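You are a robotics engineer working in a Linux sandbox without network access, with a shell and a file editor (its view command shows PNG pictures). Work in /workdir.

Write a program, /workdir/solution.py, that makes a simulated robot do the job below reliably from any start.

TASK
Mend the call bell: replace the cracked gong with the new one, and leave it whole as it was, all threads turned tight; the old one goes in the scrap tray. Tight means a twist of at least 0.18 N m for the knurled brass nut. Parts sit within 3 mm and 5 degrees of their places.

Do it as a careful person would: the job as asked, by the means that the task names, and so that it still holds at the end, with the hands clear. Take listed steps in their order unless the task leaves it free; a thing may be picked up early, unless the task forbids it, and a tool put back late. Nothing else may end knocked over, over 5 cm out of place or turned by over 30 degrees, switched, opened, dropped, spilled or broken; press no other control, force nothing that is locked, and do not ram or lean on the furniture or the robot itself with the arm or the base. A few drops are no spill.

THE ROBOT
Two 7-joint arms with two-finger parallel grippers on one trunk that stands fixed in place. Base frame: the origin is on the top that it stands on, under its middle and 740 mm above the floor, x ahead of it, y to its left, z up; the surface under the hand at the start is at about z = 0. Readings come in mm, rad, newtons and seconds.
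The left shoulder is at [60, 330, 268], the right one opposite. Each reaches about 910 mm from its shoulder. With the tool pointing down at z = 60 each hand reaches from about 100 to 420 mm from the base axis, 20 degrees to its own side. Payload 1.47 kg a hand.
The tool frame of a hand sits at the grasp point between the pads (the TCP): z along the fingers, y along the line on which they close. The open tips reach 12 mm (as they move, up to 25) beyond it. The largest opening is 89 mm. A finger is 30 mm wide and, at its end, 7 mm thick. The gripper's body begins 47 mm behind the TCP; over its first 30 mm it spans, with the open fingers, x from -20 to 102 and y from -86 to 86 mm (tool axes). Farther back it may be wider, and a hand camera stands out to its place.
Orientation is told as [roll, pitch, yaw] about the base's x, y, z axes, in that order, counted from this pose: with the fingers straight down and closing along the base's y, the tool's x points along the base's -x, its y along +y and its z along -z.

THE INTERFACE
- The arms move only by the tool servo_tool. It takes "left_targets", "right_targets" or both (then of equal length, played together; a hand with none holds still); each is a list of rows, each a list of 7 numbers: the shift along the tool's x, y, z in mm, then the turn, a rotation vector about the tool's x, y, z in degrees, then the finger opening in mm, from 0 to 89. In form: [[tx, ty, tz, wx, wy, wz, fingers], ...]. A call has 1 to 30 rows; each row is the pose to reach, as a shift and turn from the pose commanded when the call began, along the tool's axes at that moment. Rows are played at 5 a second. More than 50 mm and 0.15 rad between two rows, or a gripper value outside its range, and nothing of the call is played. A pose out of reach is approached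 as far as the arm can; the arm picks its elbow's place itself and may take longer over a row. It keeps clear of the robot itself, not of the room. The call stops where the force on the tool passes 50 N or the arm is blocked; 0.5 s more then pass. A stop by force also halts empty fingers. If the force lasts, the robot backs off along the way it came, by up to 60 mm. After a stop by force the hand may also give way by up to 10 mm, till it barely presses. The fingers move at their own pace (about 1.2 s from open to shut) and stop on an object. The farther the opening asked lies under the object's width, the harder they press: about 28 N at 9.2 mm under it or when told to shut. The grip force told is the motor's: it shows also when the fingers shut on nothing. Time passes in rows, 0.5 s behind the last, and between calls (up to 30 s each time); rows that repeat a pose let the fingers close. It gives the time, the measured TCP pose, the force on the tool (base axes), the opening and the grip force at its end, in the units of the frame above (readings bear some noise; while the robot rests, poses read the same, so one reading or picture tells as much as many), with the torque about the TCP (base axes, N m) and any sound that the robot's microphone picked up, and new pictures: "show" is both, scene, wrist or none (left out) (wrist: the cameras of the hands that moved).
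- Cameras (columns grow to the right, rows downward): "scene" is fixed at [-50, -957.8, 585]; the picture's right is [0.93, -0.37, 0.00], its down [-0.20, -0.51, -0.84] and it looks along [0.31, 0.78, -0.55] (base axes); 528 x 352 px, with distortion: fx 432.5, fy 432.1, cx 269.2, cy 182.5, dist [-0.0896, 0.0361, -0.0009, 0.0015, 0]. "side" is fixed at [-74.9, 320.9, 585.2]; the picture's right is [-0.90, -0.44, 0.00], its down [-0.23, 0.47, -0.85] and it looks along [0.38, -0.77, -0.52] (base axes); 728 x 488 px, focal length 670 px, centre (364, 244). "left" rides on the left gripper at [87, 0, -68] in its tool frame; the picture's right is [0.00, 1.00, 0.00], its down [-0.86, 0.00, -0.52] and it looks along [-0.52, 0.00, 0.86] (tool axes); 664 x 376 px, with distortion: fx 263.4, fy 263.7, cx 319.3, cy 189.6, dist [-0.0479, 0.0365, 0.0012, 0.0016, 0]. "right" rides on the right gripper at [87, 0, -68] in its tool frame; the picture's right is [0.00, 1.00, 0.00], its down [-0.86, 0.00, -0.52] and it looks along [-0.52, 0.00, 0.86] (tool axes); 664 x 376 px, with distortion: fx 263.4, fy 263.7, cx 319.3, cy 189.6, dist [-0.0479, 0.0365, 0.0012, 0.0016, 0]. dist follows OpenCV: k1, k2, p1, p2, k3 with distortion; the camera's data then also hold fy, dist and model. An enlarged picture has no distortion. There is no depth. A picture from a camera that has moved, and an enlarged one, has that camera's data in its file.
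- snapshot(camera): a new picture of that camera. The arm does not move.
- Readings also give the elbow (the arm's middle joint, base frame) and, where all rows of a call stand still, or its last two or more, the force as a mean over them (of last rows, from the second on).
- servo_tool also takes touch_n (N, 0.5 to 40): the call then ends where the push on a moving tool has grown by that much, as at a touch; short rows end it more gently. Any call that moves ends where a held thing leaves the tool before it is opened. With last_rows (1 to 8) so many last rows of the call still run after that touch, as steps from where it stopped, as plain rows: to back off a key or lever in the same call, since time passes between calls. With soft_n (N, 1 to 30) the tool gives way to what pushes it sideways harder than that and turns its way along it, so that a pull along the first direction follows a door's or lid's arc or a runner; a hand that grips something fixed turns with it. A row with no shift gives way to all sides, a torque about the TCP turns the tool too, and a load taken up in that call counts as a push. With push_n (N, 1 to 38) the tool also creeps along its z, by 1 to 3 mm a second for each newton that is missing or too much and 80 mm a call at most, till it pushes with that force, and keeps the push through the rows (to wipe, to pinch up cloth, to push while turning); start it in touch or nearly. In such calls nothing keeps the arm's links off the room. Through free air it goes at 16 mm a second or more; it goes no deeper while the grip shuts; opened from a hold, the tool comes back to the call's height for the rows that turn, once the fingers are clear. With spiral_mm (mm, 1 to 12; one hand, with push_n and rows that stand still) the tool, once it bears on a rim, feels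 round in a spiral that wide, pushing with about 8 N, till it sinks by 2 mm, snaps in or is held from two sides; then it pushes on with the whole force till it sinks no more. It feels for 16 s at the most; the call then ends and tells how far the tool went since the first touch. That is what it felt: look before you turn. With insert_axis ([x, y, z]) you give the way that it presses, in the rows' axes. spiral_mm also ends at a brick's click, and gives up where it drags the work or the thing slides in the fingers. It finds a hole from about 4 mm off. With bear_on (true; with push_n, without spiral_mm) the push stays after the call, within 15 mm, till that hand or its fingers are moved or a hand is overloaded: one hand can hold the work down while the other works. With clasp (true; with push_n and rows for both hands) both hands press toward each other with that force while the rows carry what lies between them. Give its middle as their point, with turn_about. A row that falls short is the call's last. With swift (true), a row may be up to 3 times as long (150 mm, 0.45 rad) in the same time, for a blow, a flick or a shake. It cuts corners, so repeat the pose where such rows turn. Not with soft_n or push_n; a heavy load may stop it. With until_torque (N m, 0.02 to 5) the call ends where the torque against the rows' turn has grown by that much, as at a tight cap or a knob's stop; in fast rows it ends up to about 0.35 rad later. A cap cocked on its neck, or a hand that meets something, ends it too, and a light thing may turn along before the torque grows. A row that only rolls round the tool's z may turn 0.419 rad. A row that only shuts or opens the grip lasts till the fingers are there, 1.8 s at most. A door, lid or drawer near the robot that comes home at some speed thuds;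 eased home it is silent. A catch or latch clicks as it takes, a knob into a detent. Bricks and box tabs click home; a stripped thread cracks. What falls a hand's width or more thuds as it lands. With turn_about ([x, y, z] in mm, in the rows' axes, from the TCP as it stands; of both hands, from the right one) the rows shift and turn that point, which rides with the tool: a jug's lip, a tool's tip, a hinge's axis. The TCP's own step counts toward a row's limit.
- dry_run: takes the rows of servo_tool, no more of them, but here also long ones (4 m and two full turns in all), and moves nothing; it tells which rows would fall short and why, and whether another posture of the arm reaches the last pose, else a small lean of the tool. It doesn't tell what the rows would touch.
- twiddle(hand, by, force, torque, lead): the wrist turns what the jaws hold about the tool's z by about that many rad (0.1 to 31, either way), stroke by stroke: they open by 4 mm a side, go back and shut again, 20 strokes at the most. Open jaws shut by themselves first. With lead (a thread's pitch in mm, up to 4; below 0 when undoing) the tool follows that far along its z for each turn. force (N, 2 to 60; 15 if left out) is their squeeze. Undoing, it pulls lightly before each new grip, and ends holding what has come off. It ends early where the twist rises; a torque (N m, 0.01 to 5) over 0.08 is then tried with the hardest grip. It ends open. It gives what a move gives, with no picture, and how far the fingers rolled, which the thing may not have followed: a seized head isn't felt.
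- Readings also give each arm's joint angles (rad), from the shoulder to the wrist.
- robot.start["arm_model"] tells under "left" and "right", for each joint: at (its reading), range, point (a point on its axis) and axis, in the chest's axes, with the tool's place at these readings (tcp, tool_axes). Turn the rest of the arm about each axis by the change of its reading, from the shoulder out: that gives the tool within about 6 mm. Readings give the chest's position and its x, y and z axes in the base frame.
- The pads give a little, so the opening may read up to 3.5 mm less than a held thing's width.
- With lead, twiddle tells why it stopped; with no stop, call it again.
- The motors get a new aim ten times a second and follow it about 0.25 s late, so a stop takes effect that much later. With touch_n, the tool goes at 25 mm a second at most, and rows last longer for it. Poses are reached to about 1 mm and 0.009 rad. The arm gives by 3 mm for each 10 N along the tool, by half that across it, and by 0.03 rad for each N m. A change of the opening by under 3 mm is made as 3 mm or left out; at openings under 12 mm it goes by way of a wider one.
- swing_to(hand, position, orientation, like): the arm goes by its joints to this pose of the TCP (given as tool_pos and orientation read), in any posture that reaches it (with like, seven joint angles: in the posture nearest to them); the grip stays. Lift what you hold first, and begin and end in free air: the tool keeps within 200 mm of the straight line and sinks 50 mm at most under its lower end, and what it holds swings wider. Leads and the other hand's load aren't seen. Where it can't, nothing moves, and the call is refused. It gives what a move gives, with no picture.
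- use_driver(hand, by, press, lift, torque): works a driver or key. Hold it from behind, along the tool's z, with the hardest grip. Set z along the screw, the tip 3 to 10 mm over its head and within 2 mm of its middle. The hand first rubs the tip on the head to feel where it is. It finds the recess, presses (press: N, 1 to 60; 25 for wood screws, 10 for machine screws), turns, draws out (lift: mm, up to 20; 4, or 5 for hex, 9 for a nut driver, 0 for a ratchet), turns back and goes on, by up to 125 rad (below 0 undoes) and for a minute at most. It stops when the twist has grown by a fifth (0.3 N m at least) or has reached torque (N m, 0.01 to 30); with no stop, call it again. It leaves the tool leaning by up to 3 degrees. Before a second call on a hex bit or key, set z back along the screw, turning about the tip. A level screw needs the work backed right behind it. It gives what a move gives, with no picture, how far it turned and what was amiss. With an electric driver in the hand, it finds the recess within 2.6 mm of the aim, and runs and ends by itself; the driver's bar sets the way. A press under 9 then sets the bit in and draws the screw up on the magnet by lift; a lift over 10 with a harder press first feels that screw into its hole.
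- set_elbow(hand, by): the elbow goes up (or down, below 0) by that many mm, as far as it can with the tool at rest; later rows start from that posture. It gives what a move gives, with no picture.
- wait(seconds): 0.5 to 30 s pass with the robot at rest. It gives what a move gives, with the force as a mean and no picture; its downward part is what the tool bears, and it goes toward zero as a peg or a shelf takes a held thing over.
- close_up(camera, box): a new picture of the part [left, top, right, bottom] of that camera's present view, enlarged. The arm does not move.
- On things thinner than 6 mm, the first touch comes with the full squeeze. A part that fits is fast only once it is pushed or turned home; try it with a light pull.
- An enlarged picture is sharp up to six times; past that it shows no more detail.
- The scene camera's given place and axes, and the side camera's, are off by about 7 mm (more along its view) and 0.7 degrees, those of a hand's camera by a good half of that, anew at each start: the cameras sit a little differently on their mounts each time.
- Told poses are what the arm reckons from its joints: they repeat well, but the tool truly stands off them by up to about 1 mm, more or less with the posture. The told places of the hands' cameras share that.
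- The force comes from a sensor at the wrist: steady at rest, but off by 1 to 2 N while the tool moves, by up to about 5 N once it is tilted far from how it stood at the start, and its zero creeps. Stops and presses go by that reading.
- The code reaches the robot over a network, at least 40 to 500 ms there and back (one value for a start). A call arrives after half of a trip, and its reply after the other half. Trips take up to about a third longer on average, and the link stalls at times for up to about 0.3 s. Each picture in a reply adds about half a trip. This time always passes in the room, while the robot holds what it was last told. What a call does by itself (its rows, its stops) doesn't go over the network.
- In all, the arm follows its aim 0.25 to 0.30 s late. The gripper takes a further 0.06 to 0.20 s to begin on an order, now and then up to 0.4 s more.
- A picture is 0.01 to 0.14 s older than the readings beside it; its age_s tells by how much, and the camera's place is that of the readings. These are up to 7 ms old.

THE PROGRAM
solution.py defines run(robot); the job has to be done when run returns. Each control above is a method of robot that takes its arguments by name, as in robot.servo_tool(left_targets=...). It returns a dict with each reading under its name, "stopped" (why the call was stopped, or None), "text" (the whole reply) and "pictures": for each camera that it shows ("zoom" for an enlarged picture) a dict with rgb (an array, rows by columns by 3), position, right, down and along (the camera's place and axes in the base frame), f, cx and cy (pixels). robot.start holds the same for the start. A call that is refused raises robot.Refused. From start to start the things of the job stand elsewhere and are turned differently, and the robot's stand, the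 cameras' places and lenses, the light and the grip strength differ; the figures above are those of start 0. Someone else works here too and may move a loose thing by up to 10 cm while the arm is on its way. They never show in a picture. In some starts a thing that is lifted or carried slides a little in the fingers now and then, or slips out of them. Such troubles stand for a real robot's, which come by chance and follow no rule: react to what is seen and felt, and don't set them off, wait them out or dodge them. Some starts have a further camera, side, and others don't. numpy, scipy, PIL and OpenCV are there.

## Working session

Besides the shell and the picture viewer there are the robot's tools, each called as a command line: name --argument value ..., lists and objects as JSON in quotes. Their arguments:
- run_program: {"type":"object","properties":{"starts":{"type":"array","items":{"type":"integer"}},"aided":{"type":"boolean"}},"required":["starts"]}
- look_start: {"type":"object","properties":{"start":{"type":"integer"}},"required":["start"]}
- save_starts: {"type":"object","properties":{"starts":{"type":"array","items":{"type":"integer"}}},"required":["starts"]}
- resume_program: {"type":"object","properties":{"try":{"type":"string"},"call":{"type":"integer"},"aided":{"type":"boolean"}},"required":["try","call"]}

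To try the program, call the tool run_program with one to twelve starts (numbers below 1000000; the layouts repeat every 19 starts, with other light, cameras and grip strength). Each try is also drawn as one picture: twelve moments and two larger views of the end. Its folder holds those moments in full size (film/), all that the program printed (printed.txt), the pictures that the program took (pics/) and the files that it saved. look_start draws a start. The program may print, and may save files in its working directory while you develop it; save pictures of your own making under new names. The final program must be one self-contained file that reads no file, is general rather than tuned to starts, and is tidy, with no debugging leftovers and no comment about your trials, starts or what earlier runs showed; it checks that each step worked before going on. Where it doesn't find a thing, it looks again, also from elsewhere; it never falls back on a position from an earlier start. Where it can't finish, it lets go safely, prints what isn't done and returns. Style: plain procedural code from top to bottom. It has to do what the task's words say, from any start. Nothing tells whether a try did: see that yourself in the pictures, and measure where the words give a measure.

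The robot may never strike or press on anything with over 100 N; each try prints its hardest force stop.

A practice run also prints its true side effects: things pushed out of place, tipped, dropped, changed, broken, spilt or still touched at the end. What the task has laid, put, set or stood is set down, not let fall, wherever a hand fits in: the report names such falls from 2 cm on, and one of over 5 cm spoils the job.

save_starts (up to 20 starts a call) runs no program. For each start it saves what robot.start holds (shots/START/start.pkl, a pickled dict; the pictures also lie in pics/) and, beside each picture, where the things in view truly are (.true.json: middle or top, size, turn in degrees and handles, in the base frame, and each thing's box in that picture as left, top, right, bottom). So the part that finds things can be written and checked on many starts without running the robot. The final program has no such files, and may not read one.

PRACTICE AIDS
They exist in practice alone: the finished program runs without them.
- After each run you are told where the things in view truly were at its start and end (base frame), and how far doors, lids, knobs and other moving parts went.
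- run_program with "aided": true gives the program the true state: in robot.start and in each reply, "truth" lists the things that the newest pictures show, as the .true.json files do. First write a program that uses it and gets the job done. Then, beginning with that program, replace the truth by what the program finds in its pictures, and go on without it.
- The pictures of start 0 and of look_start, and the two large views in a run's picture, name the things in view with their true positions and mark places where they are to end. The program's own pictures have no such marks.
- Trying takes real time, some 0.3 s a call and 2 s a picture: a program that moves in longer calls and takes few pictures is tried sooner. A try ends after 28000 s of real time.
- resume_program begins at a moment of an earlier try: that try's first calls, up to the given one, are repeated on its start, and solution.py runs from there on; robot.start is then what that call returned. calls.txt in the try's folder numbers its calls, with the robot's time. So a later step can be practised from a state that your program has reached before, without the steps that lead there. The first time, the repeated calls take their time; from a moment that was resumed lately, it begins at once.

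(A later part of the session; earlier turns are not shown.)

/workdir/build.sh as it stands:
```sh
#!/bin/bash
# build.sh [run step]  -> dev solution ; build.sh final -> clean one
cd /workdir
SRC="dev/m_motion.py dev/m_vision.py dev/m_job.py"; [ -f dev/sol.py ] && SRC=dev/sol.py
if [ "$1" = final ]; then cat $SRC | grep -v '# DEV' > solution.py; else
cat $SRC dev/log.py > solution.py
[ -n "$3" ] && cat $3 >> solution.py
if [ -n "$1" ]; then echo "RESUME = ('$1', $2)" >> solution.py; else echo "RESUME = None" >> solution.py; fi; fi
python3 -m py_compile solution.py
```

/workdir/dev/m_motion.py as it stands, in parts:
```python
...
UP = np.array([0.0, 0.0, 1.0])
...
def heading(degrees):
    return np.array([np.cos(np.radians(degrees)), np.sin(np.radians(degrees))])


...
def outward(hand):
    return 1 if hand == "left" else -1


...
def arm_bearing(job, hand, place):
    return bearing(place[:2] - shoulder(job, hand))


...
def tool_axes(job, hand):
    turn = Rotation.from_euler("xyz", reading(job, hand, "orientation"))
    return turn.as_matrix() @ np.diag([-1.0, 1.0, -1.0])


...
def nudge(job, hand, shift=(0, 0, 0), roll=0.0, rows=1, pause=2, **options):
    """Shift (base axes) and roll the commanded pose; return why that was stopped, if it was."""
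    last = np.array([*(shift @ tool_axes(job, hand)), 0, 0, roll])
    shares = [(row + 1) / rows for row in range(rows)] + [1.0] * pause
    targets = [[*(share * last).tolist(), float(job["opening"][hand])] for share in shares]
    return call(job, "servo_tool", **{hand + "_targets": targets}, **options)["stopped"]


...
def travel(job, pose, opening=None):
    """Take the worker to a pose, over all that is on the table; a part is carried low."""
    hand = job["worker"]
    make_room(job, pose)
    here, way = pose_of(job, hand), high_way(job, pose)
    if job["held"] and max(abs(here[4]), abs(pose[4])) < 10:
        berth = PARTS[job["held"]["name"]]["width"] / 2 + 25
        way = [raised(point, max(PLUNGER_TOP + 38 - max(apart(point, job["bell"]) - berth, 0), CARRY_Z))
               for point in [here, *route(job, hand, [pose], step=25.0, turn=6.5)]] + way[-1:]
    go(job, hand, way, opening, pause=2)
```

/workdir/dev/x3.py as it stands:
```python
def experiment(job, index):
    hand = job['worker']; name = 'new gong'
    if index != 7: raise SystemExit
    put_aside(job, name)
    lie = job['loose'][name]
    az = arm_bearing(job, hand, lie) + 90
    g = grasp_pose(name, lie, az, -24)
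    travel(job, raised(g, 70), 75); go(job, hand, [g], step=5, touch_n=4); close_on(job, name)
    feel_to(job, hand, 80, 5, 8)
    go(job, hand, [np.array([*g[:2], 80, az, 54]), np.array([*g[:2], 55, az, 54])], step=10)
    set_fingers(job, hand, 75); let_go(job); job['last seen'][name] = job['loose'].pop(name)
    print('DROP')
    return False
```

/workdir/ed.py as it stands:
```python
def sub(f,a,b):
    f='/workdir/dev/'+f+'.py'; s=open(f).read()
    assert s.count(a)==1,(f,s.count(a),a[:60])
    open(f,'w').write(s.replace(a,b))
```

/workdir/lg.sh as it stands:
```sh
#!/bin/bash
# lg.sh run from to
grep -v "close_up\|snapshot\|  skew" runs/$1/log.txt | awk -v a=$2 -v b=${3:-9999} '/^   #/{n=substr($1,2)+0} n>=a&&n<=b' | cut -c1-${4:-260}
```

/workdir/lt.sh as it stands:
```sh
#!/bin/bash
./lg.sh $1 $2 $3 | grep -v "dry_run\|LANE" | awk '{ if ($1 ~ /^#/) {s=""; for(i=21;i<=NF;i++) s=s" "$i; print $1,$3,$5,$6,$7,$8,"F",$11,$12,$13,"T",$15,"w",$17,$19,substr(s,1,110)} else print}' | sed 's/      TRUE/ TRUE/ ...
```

resume_program --try "035_start85" --call 156 --aided true

```text
start 85: the program ran to its end; ended at 690 s after 121 calls; force stops 0; side effects: none; picture: runs/045_start85/film.png
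truly, at the start (base frame, mm): gong middle [191.0, -35.0, 13.0], turned 101.0 degrees; red collar middle [270.0, -230.0, 51.0], turned -90.0 degrees; knurled brass nut middle [270.0, -230.0, 61.0], turned -90.0 degrees; cream plunger cap middle [270.0, -230.0, 77.0], turned -90.0 degrees; cracked gong middle [270.0, -230.0, 34.0], turned -90.0 degrees; scrap top [277.0, -385.0, 4.0], turned -101.0 degrees; call bell leaflet middle [498.0, -293.0, 133.0], turned -88.0 degrees; scrap tray middle [277.0, -385.0, 15.0], turned -101.0 degrees; brown cover frame middle [300.0, 145.0, 5.0], turned -3.0 degrees; black bell base middle [270.0, -230.0, 40.0], turned -90.0 degrees
truly, at the end (base frame, mm): gong middle [268.0, -231.0, 34.0], turned -91.0 degrees; red collar middle [311.0, -142.0, 5.0], turned -84.0 degrees; knurled brass nut middle [188.0, -148.0, 5.0], turned -83.0 degrees; cream plunger cap middle [328.0, -292.0, 7.0], turned -77.0 degrees; cracked gong middle [277.0, -386.0, 17.0], turned -49.0 degrees; scrap top [277.0, -385.0, 4.0], turned -101.0 degrees; black bell base middle [267.0, -232.0, 40.0], turned -87.0 degrees; scrap tray middle [277.0, -385.0, 15.0], turned -101.0 degrees; call bell leaflet middle [498.0, -293.0, 133.0], turned -88.0 degrees; red lens middle [310.0, 275.0, 6.0], turned -90.0 degrees; brown fan knob middle [195.0, 275.0, 7.0], turned -92.0 degrees; green fuse carrier middle [390.0, 300.0, 11.0], turned -91.0 degrees; brown cover frame middle [300.0, 146.0, 5.0], turned -3.0 degrees; switch board leaflet middle [569.0, 500.0, 133.0], turned -90.0 degrees
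Trouble: the new gong slipped out of the fingers.
```

```bash
cd /workdir && sed -i 's/max(abs(here\[4\]), abs(pose\[4\])) < 10:/max(abs(here[4]), abs(pose[4])) < 18:/' dev/m_motion.py; ./lt.sh 045_start85 175 260 230 | grep -v "^#[0-9]* r [-0-9. ]*F.*w 88" | head -90
```

```text
#176 r 126.1 -81.8 129.6 124.2 F 0.5 -0.1 -0.1 T -0.04 w 75.3 0 
#177 r 126.5 -82.8 70.3 164.9 F 0.5 -0.2 0.1 T -0.02 w 75.3 0 
#178 r 126.2 -81.9 30.0 164.9 F 0.4 -0.2 0.0 T -0.01 w 75.3 0 
#179 r 126.2 -81.8 29.9 164.9 F 0.4 0.2 -0.1 T -0.02 w 57.7 28 
#180 r 125.8 -81.4 79.6 164.9 F 0.6 -0.3 -0.8 T -0.01 w 57.7 28 
 TRUE gong [126, -81, 63] y101 t0
#181 r 126.9 -82.5 55.1 165.1 F -0.6 0.3 -1.2 T 0.0 w 57.7 27 
 TRUE gong [111, -78, 51] y81 t78
#182 r 126.5 -82.5 55.1 165.1 F -0.3 0.2 -0.6 T 0.01 w 74.9 0 
 TRUE gong [132, -82, 13] y138 t180
#183 r 127.8 -82.2 130.1 165.1 F -0.4 0.1 -0.8 T -0.02 w 74.9 0 
DROP
PATCHES [(np.float64(2.64), [129.0, -80.0, 7.0]), (np.float64(1.03), [197.0, -129.0, 17.0]), (np.float64(0.8), [186.0, -159.0, 7.0]), (np.float64(0.8), [183.0, -155.0, 7.0]), (np.float64(0.8), [186.0, -155.0, 7.0])]
LIE new gong 1.02 [131.4 -81.6  26.7   0.  180. ] [[0.86, -0.08], [0.76, -0.76], [0.0, 0.0]]
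CHOSE 30.3 [120.8 -78.7  37.5 165.   -8. ] 30.0
#197 r 120.6 -79.7 129.5 164.9 F 0.8 -0.2 0.1 T 0.0 w 74.1 0 
SEEN new gong [130.7  -81.43  26.     0.   180.  ] 0.68 -0.63
#199 r 120.2 -78.9 129.7 164.9 F 0.7 0.0 0.0 T -0.03 w 74.1 0 
#200 r 119.9 -78.4 72.5 164.8 F 0.6 0.0 0.1 T -0.01 w 74.1 0 
SEEN new gong [131.32 -81.56  26.     0.   180.  ] 0.72 -0.56
#202 r 120.9 -78.3 37.6 164.8 F 0.6 -0.1 0.2 T -0.01 w 74.1 0 
SEEN new gong [131.62 -81.45  26.     0.   180.  ] 0.65 -0.61
#204 r 120.9 -78.2 37.6 165.4 F 0.4 -0.1 0.6 T -0.02 w 58.1 27 
 TRUE gong [132, -81, 13] y138 t180
HELD {'name': 'new gong', 'middle': array([-7.64954705, -0.        , 25.92227442]), 'square': np.False_, 'tilt': np.float64(171.97855524151032)}
#205 r 120.9 -78.5 45.2 165.5 F 0.5 0.0 -0.5 T -0.02 w 58.1 27 
 TRUE gong [132, -81, 21] y138 t180
#211 l 260.4 206.8 339.9 -31.9 F 0.3 -0.2 0.4 T 0.02 w 72.2 0 
CHOSE 42.7 [204.7 -24.1  46.7 -28.1  54. ] 11.7
#220 r 167.7 -43.5 130.6 49.0 F 0.1 -0.1 0.1 T -0.02 w 34.3 1  stopped in row 22 (right hand): the held thing left the tool
 TRUE gong [219, 48, 18] y-107 t10
Trouble: the new gong slipped out of the fingers.
#223 r 167.9 -43.6 130.4 49.0 F 0.5 0.0 0.1 T 0.0 w 47.6 0 
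#224 r 167.9 -43.6 130.4 49.0 F 0.4 -0.2 0.0 T 0.01 w 47.6 0 
PATCHES [(np.float64(2.16), [217.0, 49.0, 7.0]), (np.float64(1.17), [197.0, -129.0, 17.0]), (np.float64(0.81), [185.0, -156.0, 7.0]), (np.float64(0.81), [188.0, -156.0, 7.0]), (np.float64(0.81), [192.0, -156.0, 7.0])]
LIE new gong 1.01 [218.7  50.6   4.8  90.   10.5] [[0.68, -0.22], [0.88, -0.3], [0.53, -0.0]]
#237 l 285.0 263.8 339.3 -16.5 F 0.2 0.0 0.2 T 0.01 w 72.2 0 
CHOSE 6.3 [218.7  39.7  25.4 -90.    0. ] 11.6
#239 r 218.8 39.6 129.6 -90.1 F 0.7 0.0 0.0 T -0.02 w 74.1 0 
SEEN new gong [218.76  51.06   5.22  90.    10.46] 0.6 -0.24
#241 r 218.9 39.4 129.6 -90.1 F 0.6 0.0 0.0 T -0.02 w 74.1 0 
#242 r 219.4 40.9 60.2 -90.1 F 0.6 0.1 -0.1 T -0.02 w 74.1 0 
SEEN new gong [218.69  50.53   5.22  90.    10.46] 0.71 -0.24
#244 r 218.5 39.8 25.9 -90.1 F 0.5 -0.1 -0.1 T -0.02 w 74.1 0 
SEEN new gong [218.78  49.54   5.22  90.    10.46] 0.62 -0.77
#246 r 218.4 38.7 25.5 -89.7 F 0.5 0.2 -0.1 T -0.02 w 74.1 0 
#247 r 218.3 38.8 25.5 -89.7 F 0.5 0.2 -0.1 T -0.01 w 56.6 28 
 TRUE gong [218, 48, 18] y-107 t10
HELD {'name': 'new gong', 'middle': array([-8.36608493, -0.        ,  7.5184113 ]), 'square': np.False_, 'tilt': np.float64(10.346544452847496)}
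#248 r 218.3 38.2 32.6 -89.7 F 0.6 0.0 -0.8 T -0.03 w 56.6 27 
 TRUE gong [218, 48, 25] y-107 t10
CHOSE 18.9 [127.7 -89.1  24.4 -74.9  10.3] 28.1
#250 r 128.2 -88.9 63.3 -75.0 F 1.0 0.2 -0.7 T -0.05 w 56.6 28 
 TRUE gong [126, -81, 54] y-93 t1
#251 r 128.0 -88.5 34.1 -75.0 F 0.7 0.1 -0.5 T -0.03 w 56.6 28 
 TRUE gong [126, -81, 25] y-93 t1
#252 r 128.1 -88.1 24.4 -75.1 F 0.6 -0.2 0.2 T -0.04 w 56.6 27  stopped in row 9 (right hand): touch
 TRUE gong [126, -81, 15] y-93 t1
#253 r 128.1 -88.1 24.3 -75.1 F 0.7 0.0 -0.2 T -0.04 w 69.4 0 
 TRUE gong [125, -80, 13] y-92 t0
#254 r 128.1 -88.8 130.3 -75.1 F 0.8 0.1 -0.4 T -0.03 w 69.4 0 
SEEN new gong [125.24 -80.1    0.     0.     0.  ] 0.83 -0.25
CHOSE 0.2 [125.2 -80.1  24.3 -75.    0. ] 30.0
#257 r 125.0 -79.9 129.8 -74.8 F 0.8 -0.2 -0.3 T -0.01 w 73.7 0 
SEEN new gong [125.29 -80.05   0.     0.     0.  ] 0.83 -0.32
#259 r 124.9 -79.8 129.7 -74.8 F 0.7 0.0 -0.3 T -0.01 w 73.7 0 
#260 r 125.7 -80.6 59.6 -75.3 F 0.8 0.0 -0.1 T -0.02 w 73.7 0 
SEEN new gong [125.3  -80.15   0.     0.     0.  ] 0.81 -0.43
```

```bash
cd /workdir && ./build.sh runs/035_start78 7 dev/x3.py
```

```text
(no output)
```

resume_program --try "035_start78" --call 160 --aided true

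```text
start 78: the program ran to its end; ended at 1899 s after 391 calls; force stops 0; side effects: none; picture: runs/046_start78/film.png
truly, at the start (base frame, mm): gong middle [173.0, -156.0, 13.0], turned -145.0 degrees; red collar middle [320.0, -280.0, 51.0], turned -90.0 degrees; knurled brass nut middle [320.0, -280.0, 61.0], turned -90.0 degrees; cream plunger cap middle [320.0, -280.0, 77.0], turned -90.0 degrees; cracked gong middle [320.0, -280.0, 34.0], turned -90.0 degrees; scrap top [314.0, -439.0, 4.0], turned -91.0 degrees; brown cover frame middle [350.0, 95.0, 5.0], turned -3.0 degrees; scrap tray middle [314.0, -439.0, 15.0], turned -91.0 degrees; call bell leaflet middle [549.0, -290.0, 133.0], turned -92.0 degrees; black bell base middle [320.0, -280.0, 40.0], turned -90.0 degrees; red lens middle [360.0, 225.0, 6.0], turned -90.0 degrees; green fuse carrier middle [440.0, 250.0, 11.0], turned -91.0 degrees
truly, at the end (base frame, mm): gong middle [321.0, -281.0, 34.0], turned 113.0 degrees; red collar middle [376.0, -199.0, 5.0], turned -94.0 degrees; knurled brass nut middle [254.0, -189.0, 5.0], turned -102.0 degrees; cream plunger cap middle [371.0, -349.0, 7.0], turned -91.0 degrees; cracked gong middle [314.0, -444.0, 17.0], turned -123.0 degrees; scrap top [314.0, -439.0, 4.0], turned -91.0 degrees; black bell base middle [320.0, -280.0, 40.0], turned -89.0 degrees; scrap tray middle [314.0, -439.0, 15.0], turned -91.0 degrees; call bell leaflet middle [549.0, -290.0, 133.0], turned -92.0 degrees; brown fan knob middle [245.0, 225.0, 7.0], turned -92.0 degrees; brown cover frame middle [350.0, 95.0, 5.0], turned -3.0 degrees; red lens middle [360.0, 225.0, 6.0], turned -90.0 degrees; green fuse carrier middle [440.0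, 250.0, 11.0], turned -91.0 degrees
Trouble: the new gong is not in sight.
Trouble: the new gong is not in sight.
Trouble: the new gong slipped out of the fingers.
```

```bash
cd /workdir && ./lt.sh 046_start78 180 560 200 | grep -v "^#[0-9]* r [-0-9. ]*F.*w 88" | grep -v "^LIE new gong 0.[0-6]\|PATCHES" | head -100
```

```text
#180 r 163.5 -126.3 129.5 112.3 F 0.0 0.1 0.3 T -0.04 w 74.8 0 
#181 r 163.5 -127.1 70.3 153.0 F 0.2 0.2 0.3 T -0.05 w 74.8 0 
#182 r 163.4 -126.8 28.1 153.0 F -0.3 0.3 0.5 T -0.04 w 74.8 0 
#183 r 163.5 -126.4 28.2 152.9 F -0.3 0.1 1.1 T -0.05 w 57.6 28 
#184 r 163.8 -126.3 80.0 152.8 F -0.1 0.2 -0.1 T -0.05 w 57.6 28 
 TRUE gong [161, -126, 65] y-142 t0
#185 r 162.8 -126.8 55.1 153.3 F -0.3 -0.2 -0.4 T 0.12 w 57.6 27 
 TRUE gong [149, -120, 55] y-122 t78
#186 r 162.8 -126.8 55.0 153.3 F 0.0 -0.1 0.1 T 0.15 w 74.8 0 
 TRUE gong [199, -159, 13] y165 t180
#187 r 163.4 -127.1 130.0 153.2 F -0.1 -0.2 -0.1 T 0.13 w 74.8 0 
DROP
LIE new gong 1.11 [ 201.  -160.3   27.3    0.   180. ] [[0.68, -1.0], [0.51, -0.49], [0.72, -0.78]]
LIE new gong 0.84 [ 198.5 -159.    18.7  165.5   67.2] [[0.28, -0.77], [0.47, -0.67], [0.43, -0.22]]
Trouble: the new gong is not in sight.
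LIE new gong 1.1 [ 201.8 -159.    27.     0.   180. ] [[0.78, -0.67], [0.82, -0.68], [0.68, -0.98]]
CHOSE 30.6 [ 209.5 -166.7   37.5  -45.    -8. ] 30.0
#306 r 208.9 -166.5 129.9 -45.0 F 0.1 0.6 0.5 T 0.02 w 74.0 0 
SEEN new gong [ 200.54 -159.36   26.      0.    180.  ] 0.57 -0.11
#308 r 208.6 -167.5 129.9 -45.0 F 0.0 0.4 0.8 T 0.01 w 74.0 0 
#309 r 208.9 -166.9 72.6 -44.9 F 0.0 0.3 0.5 T 0.02 w 74.0 0 
SEEN new gong [ 199.7  -159.01   26.      0.    180.  ] 0.62 -0.26
#311 r 207.2 -167.1 37.5 -44.9 F 0.3 0.5 0.6 T 0.03 w 74.0 0 
SEEN new gong [ 199.33 -158.14   26.      0.    180.  ] 0.65 -0.19
#313 r 206.8 -165.6 37.5 -44.9 F 0.2 0.4 0.4 T 0.02 w 74.0 0 
#314 r 207.2 -164.9 37.3 -45.0 F 0.5 0.1 0.7 T 0.03 w 58.0 27 
 TRUE gong [199, -158, 13] y165 t180
HELD {'name': 'new gong', 'middle': array([-6.72656777,  0.        , 25.54359554]), 'square': np.False_, 'tilt': np.float64(171.69200957046536)}
#315 r 207.2 -165.3 46.3 -45.0 F 0.0 0.5 -0.4 T 0.02 w 58.0 27 
 TRUE gong [199, -158, 22] y165 t180
CHOSE 10.8 [ 204.4 -127.1   45.8  -39.3   54. ] 26.8
#317 r 204.4 -127.1 83.4 -39.3 F -0.3 0.3 0.5 T -0.1 w 58.0 28 
 TRUE gong [217, -139, 63] y-168 t118
#318 r 204.6 -127.3 55.8 -39.2 F -0.3 0.6 0.5 T -0.13 w 58.0 27 
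 TRUE gong [218, -140, 36] y-168 t118
#319 r 204.4 -126.8 45.2 -39.3 F -0.3 0.7 1.2 T -0.11 w 58.0 27  stopped in row 10 (right hand): touch
 TRUE gong [218, -139, 25] y-169 t118
#320 r 192.3 -116.4 45.0 -39.4 F 0.3 -0.3 7.4 T -0.16 w 58.0 27  right hand out of reach, approached as far as the arm can: row 11 (row 11: the arm would meet the robot's bod
 TRUE gong [206, -129, 26] y-162 t112
#321 r 192.3 -116.5 44.9 -39.3 F -0.4 0.3 0.5 T -0.11 w 71.2 0 
 TRUE gong [214, -137, 13] y170 t180
#322 r 192.0 -116.8 127.7 -39.4 F -0.4 0.8 0.7 T -0.14 w 71.2 0 
LIE new gong 1.11 [ 216.6 -136.2   27.3    0.   180. ] [[0.74, -0.68], [0.81, -0.7], [0.68, -0.95]]
CHOSE 30.3 [ 222.1 -145.7   37.5  -60.    -8. ] 30.0
#336 r 222.2 -146.1 130.7 -59.9 F 0.1 0.2 0.4 T 0.0 w 74.0 0 
SEEN new gong [ 216.59 -136.74   26.      0.    180.  ] 0.74 -0.64
#338 r 222.3 -146.0 129.7 -59.9 F -0.1 0.2 0.3 T 0.0 w 74.0 0 
#339 r 222.0 -146.1 73.0 -60.2 F -0.2 0.3 0.3 T 0.0 w 74.0 0 
 TRUE gong [140, -76, 13] y171 t180
SEEN new gong [ 210.69 -133.24   26.      0.    180.  ] 0.0 0.0
#341 r 222.0 -146.3 107.6 -60.2 F 0.4 0.4 0.4 T 0.01 w 74.0 0 
LIE new gong 1.07 [142.4 -75.1  26.7   0.  180. ] [[0.0, 0.0], [0.76, -0.72], [0.9, -0.16]]
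CHOSE 30.4 [147.9 -84.7  37.5 -60.   -8. ] 30.0
#355 r 147.3 -84.4 130.0 -59.9 F 0.3 0.6 0.6 T 0.0 w 74.0 0 
SEEN new gong [141.98 -75.47  26.     0.   180.  ] 0.54 -0.54
LIE new gong 1.08 [142.2 -74.5  26.6   0.  180. ] [[0.0, 0.0], [0.75, -0.65], [0.88, -0.09]]
CHOSE 30.5 [149.9 -82.3  37.5 -45.   -8. ] 25.2
#370 r 149.7 -82.8 130.2 -44.8 F 0.2 0.9 0.2 T 0.0 w 74.0 0 
SEEN new gong [141.44 -74.51  26.     0.   180.  ] 0.86 0.03
#372 r 150.2 -82.0 130.5 -45.3 F 0.3 0.7 0.4 T -0.01 w 74.0 0 
#373 r 148.8 -82.4 72.0 -44.8 F 0.3 0.6 0.3 T 0.0 w 74.0 0 
SEEN new gong [140.07 -75.27  26.     0.   180.  ] 0.71 -0.41
#375 r 148.1 -83.6 37.5 -45.2 F -0.1 0.0 0.4 T -0.01 w 74.0 0 
SEEN new gong [139.48 -75.24  26.     0.   180.  ] 0.75 -0.44
#377 r 146.8 -82.8 37.7 -45.1 F 0.2 0.5 0.2 T -0.01 w 74.0 0 
#378 r 147.0 -82.8 37.8 -45.2 F 0.0 0.6 0.3 T 0.01 w 57.6 27 
HELD {'name': 'new gong', 'middle': array([-7.02102875,  0.        , 26.06619375]), 'square': np.False_, 'tilt': np.float64(171.80655805049366)}
#379 r 146.7 -82.9 45.7 -45.2 F 0.0 0.5 -0.5 T 0.0 w 57.6 28 
 TRUE gong [140, -76, 21] y171 t180
CHOSE 13.8 [ 204.3 -126.9   46.3  -39.3   54. ] 27.1
#381 r 205.3 -126.5 83.9 -39.0 F -0.3 0.8 0.5 T -0.17 w 57.6 27 
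 TRUE gong [218, -139, 64] y-161 t118
#382 r 205.3 -126.6 56.5 -38.9 F -0.4 0.7 0.4 T -0.17 w 57.6 27 
 TRUE gong [218, -139, 36] y-161 t118
#383 r 205.1 -126.1 45.3 -39.0 F -0.4 0.9 1.5 T -0.14 w 57.6 27  stopped in row 11 (right hand): touch
 TRUE gong [218, -138, 25] y-162 t118
#384 r 190.7 -115.2 43.4 -39.1 F 2.2 0.2 8.6 T -0.16 w 57.2 26  right hand out of reach, approached as far as the arm can: row 13 (row 13: the arm would meet the robot's bod
 TRUE gong [205, -128, 29] y-126 t90
#385 r 190.7 -115.5 43.4 -39.1 F 0.0 0.5 1.0 T -0.17 w 70.4 0 
 TRUE gong [245, -146, 13] y-169 t180
#386 r 189.9 -114.8 127.6 -39.1 F -0.2 0.3 0.8 T -0.14 w 70.4 0 
LIE new gong 1.09 [ 247.  -144.4   27.9    0.   180. ] [[0.71, -0.79], [0.56, -0.5], [0.44, 1.44]]
LIE new gong 0.84 [ 243.1 -143.3   25.1  162.7  129. ] [[0.64, -0.47], [0.58, -0.45], [0.46, -0.19]]
LIE new gong 0.78 [ 245.7 -147.9   21.4  169.2   80.6] [[0.33, 0.03], [0.44, 0.1], [0.36, -0.12]]
Trouble: the new gong is not in sight.
LIE new gong 1.09 [ 247.  -145.4   27.6    0.   180. ] [[0.71, -0.98], [0.61, -0.61], [0.69, -0.75]]
CHOSE 30.8 [ 237.5 -139.9   37.5  150.    -8. ] 16.4
#487 r 237.5 -140.4 130.8 150.2 F 0.0 -0.2 0.1 T -0.06 w 74.0 0 
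SEEN new gong [ 246.22 -144.7    26.      0.    180.  ] 0.68 -0.49
#489 r 237.1 -139.1 130.7 149.7 F 0.3 -0.1 0.3 T -0.06 w 74.0 0 
#490 r 236.0 -139.8 72.1 150.3 F 0.4 0.4 0.4 T -0.08 w 74.0 0 
SEEN new gong [ 246.65 -144.3    26.      0.    180.  ] 0.72 -0.3
#492 r 237.5 -138.4 37.9 149.8 F 0.1 0.2 0.3 T -0.08 w 74.0 0 
SEEN new gong [ 246.65 -144.84   26.      0.    180.  ] 0.69 -0.28
#494 r 237.0 -139.3 37.9 149.7 F 0.4 0.0 0.5 T -0.07 w 74.0 0 
#495 r 237.2 -139.2 37.6 149.7 F 0.4 0.3 0.5 T -0.07 w 56.8 28 
 TRUE gong [245, -145, 13] y-169 t180
HELD {'name': 'new gong', 'middle': array([-7.56262157, -0.        , 25.86335374]), 'square': np.False_, 'tilt': np.float64(172.20767777902228)}
#496 r 237.4 -139.4 45.3 149.7 F 0.1 -0.3 -0.6 T -0.06 w 56.8 26 
 TRUE gong [245, -145, 21] y-169 t180
```

```bash
cd /workdir && ./lt.sh 046_start78 496 506 200 | head -20; python3 - <<'E'
from ed import sub
sub('m_vision','''0.4 + part["width"] / 100''','''0.3 + part["width"] / 60''')
sub('m_job','''        nudge(job, hand, [*(run_out * heading(lie[3])), 0], rows=25, push_n=10,
              insert_axis=(-UP @ tool_axes(job, hand)).tolist())
''','''        press = dict(push_n=14, insert_axis=(-UP @ tool_axes(job, hand)).tolist())
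        nudge(job, hand, rows=8, **press)
        nudge(job, hand, [*(run_out * heading(lie[3])), 0], rows=25, **press)
''')
sub('m_job','''                across = abs(abs(azimuth - arm_bearing(job, hand, place)) - 90)
                if (topples and across > 1) or''','''                inward = abs(azimuth - arm_bearing(job, hand, place) + 90 * outward(hand)) < 1
                if (topples and not inward) or''')
E
./build.sh runs/035_start78 7 dev/x3.py
```

```text
#496 r 237.4 -139.4 45.3 149.7 F 0.1 -0.3 -0.6 T -0.06 w 56.8 26 
 TRUE gong [245, -145, 21] y-169 t180
CHOSE 27.6 [216.9 -85.3  46.6 -35.9  54. ] 22.3
#500 r 221.5 -94.9 129.6 -0.8 F 0.2 0.1 0.6 T -0.12 w 20.0 1  stopped in row 26 (right hand): the held thing left the tool
 TRUE gong [344, -80, 13] y112 t0
Trouble: the new gong slipped out of the fingers.
#503 r 221.3 -94.8 129.5 -0.7 F -0.2 0.1 0.8 T -0.1 w 32.8 0 
#504 r 221.3 -94.8 129.5 -0.7 F -0.1 0.2 0.9 T -0.11 w 32.8 0 
#505 r 224.0 -97.2 280.9 -55.0 F 0.3 0.1 -0.1 T -0.05 w 88.4 0 
```

resume_program --try "035_start78" --call 160 --aided true

```text
start 78: the program ran to its end; ended at 801 s after 165 calls; force stops 0; side effects: cb gong is still touched; picture: runs/047_start78/film.png
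truly, at the start (base frame, mm): gong middle [173.0, -156.0, 13.0], turned -145.0 degrees; red collar middle [320.0, -280.0, 51.0], turned -90.0 degrees; knurled brass nut middle [320.0, -280.0, 61.0], turned -90.0 degrees; cream plunger cap middle [320.0, -280.0, 77.0], turned -90.0 degrees; cracked gong middle [320.0, -280.0, 34.0], turned -90.0 degrees; scrap top [314.0, -439.0, 4.0], turned -91.0 degrees; brown cover frame middle [350.0, 95.0, 5.0], turned -3.0 degrees; scrap tray middle [314.0, -439.0, 15.0], turned -91.0 degrees; call bell leaflet middle [549.0, -290.0, 133.0], turned -92.0 degrees; black bell base middle [320.0, -280.0, 40.0], turned -90.0 degrees; red lens middle [360.0, 225.0, 6.0], turned -90.0 degrees; green fuse carrier middle [440.0, 250.0, 11.0], turned -91.0 degrees
truly, at the end (base frame, mm): gong middle [109.0, -85.0, 29.0], turned -175.0 degrees; red collar middle [376.0, -199.0, 5.0], turned -94.0 degrees; knurled brass nut middle [254.0, -189.0, 5.0], turned -102.0 degrees; cream plunger cap middle [371.0, -349.0, 7.0], turned -91.0 degrees; cracked gong middle [314.0, -444.0, 17.0], turned -123.0 degrees; scrap top [314.0, -439.0, 4.0], turned -91.0 degrees; black bell base middle [320.0, -280.0, 40.0], turned -89.0 degrees; brown cover frame middle [350.0, 95.0, 5.0], turned -3.0 degrees; brown fan knob middle [245.0, 225.0, 7.0], turned -92.0 degrees; red lens middle [360.0, 225.0, 6.0], turned -90.0 degrees; green fuse carrier middle [440.0, 250.0, 11.0], turned -91.0 degrees; scrap tray middle [314.0, -439.0, 15.0], turned -91.0 degrees
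Trouble: the hand finds no room within reach.
Trouble: the hand finds no room within reach.
Trouble: the hand finds no room within reach.
Trouble: the hand finds no room within reach.
Trouble: the hand finds no room within reach.
Trouble: the hand finds no room within reach.
Trouble: the hand finds no room within reach.
Trouble: the hand finds no room within reach.
```

```bash
cd /workdir && ./lt.sh 047_start78 185 330 | cut -c1-200 | head -170
```

```text
#185 r 164.0 -126.6 55.0 152.9 F -0.2 -0.2 -0.2 T 0.13 w 57.6 27 
 TRUE gong [150, -120, 55] y-123 t78
#186 r 164.0 -126.7 55.0 152.9 F -0.1 -0.1 0.2 T 0.15 w 74.8 0 
#187 r 164.2 -127.0 130.0 152.8 F 0.1 -0.4 -0.2 T 0.13 w 74.8 0 
DROP
#188 r 191.0 -141.7 280.0 165.1 F -0.4 0.3 0.1 T 0.01 w 88.8 0 
#190 r 191.0 -143.5 319.7 55.0 F -0.2 0.2 0.6 T 0.0 w 88.8 0 
#192 r 191.2 -142.2 280.2 -55.1 F -0.1 0.1 -0.1 T 0.01 w 88.8 0 
PATCHES [(np.float64(2.9), [188.0, -146.0, 7.0]), (np.float64(1.01), [258.0, -176.0, 17.0]), (np.float64(0.56), [479.0, 78.0, 7.0]), (np.float64(0.53), [423.0, -382.0, 87.0]), (np.float64(0.
#194 r 188.6 -146.5 189.9 -55.1 F -0.1 0.2 0.4 T 0.01 w 88.8 0 
#196 r 188.8 -146.1 230.1 55.1 F -0.2 0.0 0.4 T 0.02 w 88.8 0 
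#198 r 188.4 -145.9 189.9 165.0 F 0.4 -0.1 0.4 T -0.01 w 88.8 0 
LIE new gong 1.12 [ 185.9 -146.6   26.7    0.   180. ] [[0.69, -0.91], [0.0, 0.0], [0.75, -0.69]]
CHOSE 30.6 [ 176.4 -141.1   37.5  150.    -8. ] 29.7
#201 r 176.6 -141.1 130.3 150.0 F 0.1 0.2 0.7 T -0.01 w 74.0 0 
SEEN new gong [ 184.84 -145.61   26.      0.    180.  ] 0.71 -0.46
#203 r 175.7 -140.7 130.3 150.0 F 0.4 0.2 0.5 T -0.02 w 74.0 0 
#204 r 174.8 -139.4 72.6 150.0 F 0.1 -0.1 0.5 T 0.0 w 74.0 0 
SEEN new gong [ 184.95 -145.47   26.      0.    180.  ] 0.76 -0.15
#206 r 175.3 -140.2 37.1 150.0 F 0.0 0.0 0.2 T 0.0 w 74.0 0 
SEEN new gong [ 184.58 -145.12   26.      0.    180.  ] 0.74 -0.36
#208 r 175.3 -140.1 37.2 150.0 F -0.1 0.1 0.2 T 0.0 w 74.0 0 
#209 r 175.3 -140.1 37.2 150.0 F -0.2 0.0 0.8 T -0.01 w 56.8 27 
 TRUE gong [184, -146, 13] y-169 t180
HELD {'name': 'new gong', 'middle': array([-6.99567229,  0.        , 25.45619281]), 'square': np.False_, 'tilt': np.float64(171.80668736549114)}
#210 r 175.1 -140.5 45.3 150.0 F 0.1 0.5 -0.2 T -0.01 w 56.8 28 
 TRUE gong [183, -146, 21] y-169 t180
Trouble: the hand finds no room within reach.
#213 r 175.5 -139.4 53.2 150.0 F -0.2 0.1 -0.5 T -0.01 w 56.8 27 
 TRUE gong [184, -145, 29] y-169 t180
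Trouble: the hand finds no room within reach.
#216 r 175.1 -140.2 37.0 150.0 F 0.0 0.3 0.2 T -0.01 w 56.4 27  stopped in row 6 (right hand): touch
 TRUE gong [183, -146, 13] y-168 t180
#217 r 175.3 -139.6 36.7 150.0 F 0.2 0.5 0.0 T -0.02 w 69.6 0 
 TRUE gong [184, -145, 13] y-167 t180
#218 r 175.3 -140.5 130.7 149.8 F -0.1 -0.2 0.4 T 0.0 w 69.6 0 
#219 r 187.9 -147.3 279.5 165.2 F 0.1 0.1 0.0 T 0.0 w 88.8 0 
#221 r 187.0 -148.0 320.5 55.1 F 0.1 0.3 0.7 T 0.03 w 88.8 0 
#223 r 187.6 -148.5 279.9 -55.1 F -0.1 0.0 0.1 T 0.01 w 88.8 0 
PATCHES [(np.float64(2.85), [185.0, -149.0, 7.0]), (np.float64(1.08), [258.0, -176.0, 17.0]), (np.float64(0.59), [423.0, -382.0, 87.0]), (np.float64(0.57), [480.0, 78.0, 7.0]), (np.float64(0
#225 r 185.8 -150.3 190.1 -55.1 F 0.2 -0.1 0.5 T 0.02 w 88.8 0 
#227 r 186.3 -149.1 229.3 55.0 F -0.2 0.2 0.5 T 0.02 w 88.8 0 
#229 r 186.5 -149.6 190.9 165.0 F -0.2 0.3 0.2 T 0.0 w 88.8 0 
LIE new gong 1.12 [ 186.1 -146.5   27.     0.   180. ] [[0.71, -0.93], [0.0, 0.0], [0.69, -0.74]]
CHOSE 30.6 [ 176.6 -141.    37.5  150.    -8. ] 29.9
#232 r 175.9 -141.7 129.3 150.3 F 0.0 0.2 0.5 T -0.02 w 73.6 0 
SEEN new gong [ 185.15 -145.49   26.      0.    180.  ] 0.69 -0.45
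#234 r 175.7 -138.8 129.3 149.9 F -0.2 0.1 0.5 T -0.02 w 73.6 0 
#235 r 175.3 -140.6 72.4 149.9 F -0.5 0.5 0.5 T -0.02 w 73.6 0 
 TRUE gong [110, -85, 13] y-175 t180
SEEN new gong [ 188.31 -149.21   26.      0.    180.  ] 0.0 0.0
#237 r 175.5 -140.5 107.7 149.8 F -0.1 0.1 0.2 T -0.02 w 73.6 0 
#238 r 189.1 -147.9 279.8 165.1 F 0.0 0.2 0.1 T -0.01 w 88.8 0 
#240 r 187.2 -147.5 319.9 55.1 F -0.3 -0.3 0.8 T 0.03 w 88.8 0 
#242 r 188.4 -147.5 280.3 -55.2 F 0.0 0.0 0.0 T 0.01 w 88.8 0 
PATCHES [(np.float64(2.56), [112.0, -85.0, 7.0]), (np.float64(1.01), [258.0, -176.0, 17.0]), (np.float64(0.57), [423.0, -382.0, 87.0]), (np.float64(0.56), [476.0, 77.0, 7.0]), (np.float64(0.
#244 r 202.4 -125.2 189.8 -55.1 F -0.1 0.0 0.5 T 0.0 w 88.8 0 
#246 r 203.8 -125.1 229.7 55.0 F 0.0 -0.2 0.3 T 0.05 w 88.8 0 
#248 r 204.1 -125.1 190.5 165.2 F 0.0 0.0 0.6 T 0.01 w 88.8 0 
LIE new gong 0.95 [111.5 -86.3  25.9   0.  180. ] [[0.9, -0.2], [0.75, -0.77], [0.0, 0.0]]
CHOSE 30.6 [100.5 -86.3  37.5 180.   -8. ] 28.8
#251 r 100.4 -86.9 128.9 179.8 F 0.0 -0.1 0.5 T 0.0 w 73.6 0 
SEEN new gong [110.74 -84.56  26.     0.   180.  ] 0.68 -0.52
#253 r 99.3 -84.3 129.3 179.9 F -0.3 0.0 0.5 T -0.02 w 73.6 0 
#254 r 99.9 -84.1 73.1 179.9 F 0.3 0.1 0.7 T -0.01 w 73.6 0 
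SEEN new gong [110.34 -84.68  26.     0.   180.  ] 0.65 -0.48
#256 r 99.2 -84.5 37.0 180.4 F 0.0 0.3 0.8 T -0.02 w 73.6 0 
SEEN new gong [110.19 -84.43  26.     0.   180.  ] 0.68 -0.42
#258 r 99.2 -84.6 37.1 180.4 F 0.0 0.2 0.8 T -0.02 w 57.6 27 
HELD {'name': 'new gong', 'middle': array([-7.49919424,  0.        , 25.40617009]), 'square': np.False_, 'tilt': np.float64(171.92125921427788)}
#259 r 99.2 -85.5 45.4 180.4 F -0.2 0.0 -0.1 T -0.02 w 57.6 27 
 TRUE gong [109, -86, 21] y-175 t180
Trouble: the hand finds no room within reach.
#262 r 99.3 -84.9 53.1 180.4 F 0.0 -0.1 -0.2 T 0.0 w 57.6 27 
 TRUE gong [110, -85, 29] y-175 t180
Trouble: the hand finds no room within reach.
#265 r 99.3 -84.5 36.8 180.4 F 0.1 0.0 0.9 T -0.03 w 57.6 27  stopped in row 6 (right hand): touch
 TRUE gong [110, -85, 13] y-175 t180
#266 r 99.3 -84.5 36.7 180.4 F 0.2 0.3 0.5 T -0.03 w 70.8 0 
#267 r 99.6 -84.9 130.5 180.3 F 0.0 0.3 0.2 T -0.02 w 70.8 0 
#268 r 202.6 -126.0 279.4 165.0 F 0.0 0.0 0.3 T 0.0 w 88.8 0 
#270 r 201.8 -126.1 320.3 55.0 F 0.1 0.2 0.8 T 0.02 w 88.8 0 
#272 r 203.0 -126.4 280.2 -55.0 F -0.1 0.5 0.1 T 0.01 w 88.8 0 
PATCHES [(np.float64(2.4), [109.0, -86.0, 7.0]), (np.float64(1.19), [254.0, -176.0, 17.0]), (np.float64(0.65), [249.0, -183.0, 7.0]), (np.float64(0.53), [480.0, 76.0, 7.0]), (np.float64(0.49
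#274 r 202.1 -126.4 189.7 -54.9 F 0.0 0.8 0.6 T -0.01 w 88.8 0 
#276 r 203.4 -125.1 230.1 54.9 F -0.1 0.1 0.8 T -0.01 w 88.8 0 
#278 r 202.2 -125.8 189.8 165.0 F 0.0 0.4 0.3 T 0.0 w 88.8 0 
LIE new gong 0.96 [111.5 -86.6  26.1   0.  180. ] [[0.86, -0.22], [0.76, -0.8], [0.0, 0.0]]
CHOSE 30.6 [100.5 -86.6  37.5 180.   -8. ] 28.9
#281 r 100.7 -87.0 130.7 180.1 F 0.0 0.4 0.2 T -0.01 w 74.0 0 
SEEN new gong [110.69 -85.05  26.     0.   180.  ] 0.62 -0.55
#283 r 99.4 -84.1 130.7 180.1 F 0.0 -0.1 0.8 T -0.02 w 74.0 0 
#284 r 99.9 -85.8 72.3 179.7 F -0.3 -0.2 0.5 T 0.0 w 74.0 0 
SEEN new gong [110.29 -85.1   26.     0.   180.  ] 0.69 -0.53
#286 r 99.5 -84.9 37.4 179.6 F -0.1 -0.2 0.8 T -0.01 w 74.0 0 
SEEN new gong [110.36 -84.64  26.     0.   180.  ] 0.68 -0.43
#288 r 99.5 -84.9 37.5 179.9 F -0.2 0.0 0.6 T -0.01 w 57.6 28 
HELD {'name': 'new gong', 'middle': array([-7.23122278,  0.        , 25.80417004]), 'square': np.False_, 'tilt': np.float64(171.7493914760734)}
#289 r 99.5 -85.1 45.9 179.9 F -0.1 0.1 -0.2 T -0.02 w 57.6 28 
 TRUE gong [110, -86, 22] y-175 t180
Trouble: the hand finds no room within reach.
 TRUE gong [110, -86, 21] y-175 t180
#292 r 99.8 -85.2 53.5 179.9 F 0.1 0.0 -0.7 T -0.03 w 57.6 28 
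 TRUE gong [110, -86, 29] y-175 t180
Trouble: the hand finds no room within reach.
#295 r 99.3 -85.3 36.6 179.9 F -0.1 0.0 0.1 T -0.02 w 57.6 28  stopped in row 6 (right hand): touch
 TRUE gong [109, -86, 13] y-175 t180
#296 r 99.3 -85.2 36.6 179.9 F -0.1 0.1 0.5 T -0.02 w 70.8 0 
#297 r 99.1 -85.5 131.2 179.8 F 0.3 0.1 0.1 T -0.03 w 70.8 0 
#298 r 202.9 -126.6 279.5 165.2 F -0.2 0.1 0.3 T 0.0 w 88.8 0 
#300 r 202.1 -126.5 319.8 55.0 F -0.2 0.2 0.3 T 0.0 w 88.8 0 
#302 r 202.4 -126.9 279.8 -55.1 F -0.2 0.3 0.8 T 0.0 w 88.8 0 
PATCHES [(np.float64(2.39), [109.0, -86.0, 7.0]), (np.float64(1.16), [254.0, -176.0, 17.0]), (np.float64(0.61), [249.0, -184.0, 7.0]), (np.float64(0.53), [480.0, 76.0, 7.0]), (np.float64(0.4
#304 r 202.5 -127.6 190.5 -55.1 F -0.2 0.3 0.3 T 0.0 w 88.8 0 
#306 r 202.6 -125.5 229.6 55.2 F 0.0 -0.2 0.4 T 0.03 w 88.8 0 
#308 r 202.7 -126.7 190.4 164.9 F -0.3 0.1 0.2 T 0.0 w 88.8 0 
LIE new gong 0.96 [111.3 -87.7  25.8   0.  178. ] [[0.76, -0.39], [0.79, -0.91], [0.0, 0.0]]
CHOSE 30.6 [ 99.9 -87.7  37.5 180.   -8. ] 28.9
#311 r 100.3 -88.3 129.7 179.9 F -0.2 0.1 0.4 T -0.02 w 74.0 0 
SEEN new gong [110.37 -86.2   26.     0.   180.  ] 0.67 -0.61
#313 r 98.7 -85.7 129.3 179.9 F 0.1 0.1 0.2 T -0.02 w 73.6 0 
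#314 r 99.4 -86.2 71.9 180.0 F 0.0 0.3 0.6 T -0.03 w 73.6 0 
SEEN new gong [110.44 -86.05  26.     0.   180.  ] 0.69 -0.47
#316 r 99.4 -86.2 38.0 180.1 F -0.4 -0.1 0.9 T -0.02 w 73.6 0 
SEEN new gong [110.25 -85.47  26.     0.   180.  ] 0.69 -0.35
#318 r 99.5 -85.1 37.7 180.1 F -0.5 -0.3 0.4 T 0.0 w 73.6 0 
#319 r 99.6 -85.2 37.8 180.1 F -0.1 -0.1 1.0 T -0.02 w 57.6 27 
HELD {'name': 'new gong', 'middle': array([-6.93030918, -0.        , 26.08628554]), 'square': np.False_, 'tilt': np.float64(171.63479969743372)}
#320 r 100.0 -85.4 45.6 180.1 F -0.2 0.4 0.0 T -0.02 w 57.6 28 
 TRUE gong [109, -86, 21] y-175 t180
Trouble: the hand finds no room within reach.
 TRUE gong [109, -86, 20] y-175 t180
#323 r 99.8 -84.9 53.6 180.0 F -0.3 0.1 -0.2 T -0.02 w 57.6 27 
 TRUE gong [109, -85, 29] y-175 t180
Trouble: the hand finds no room within reach.
```

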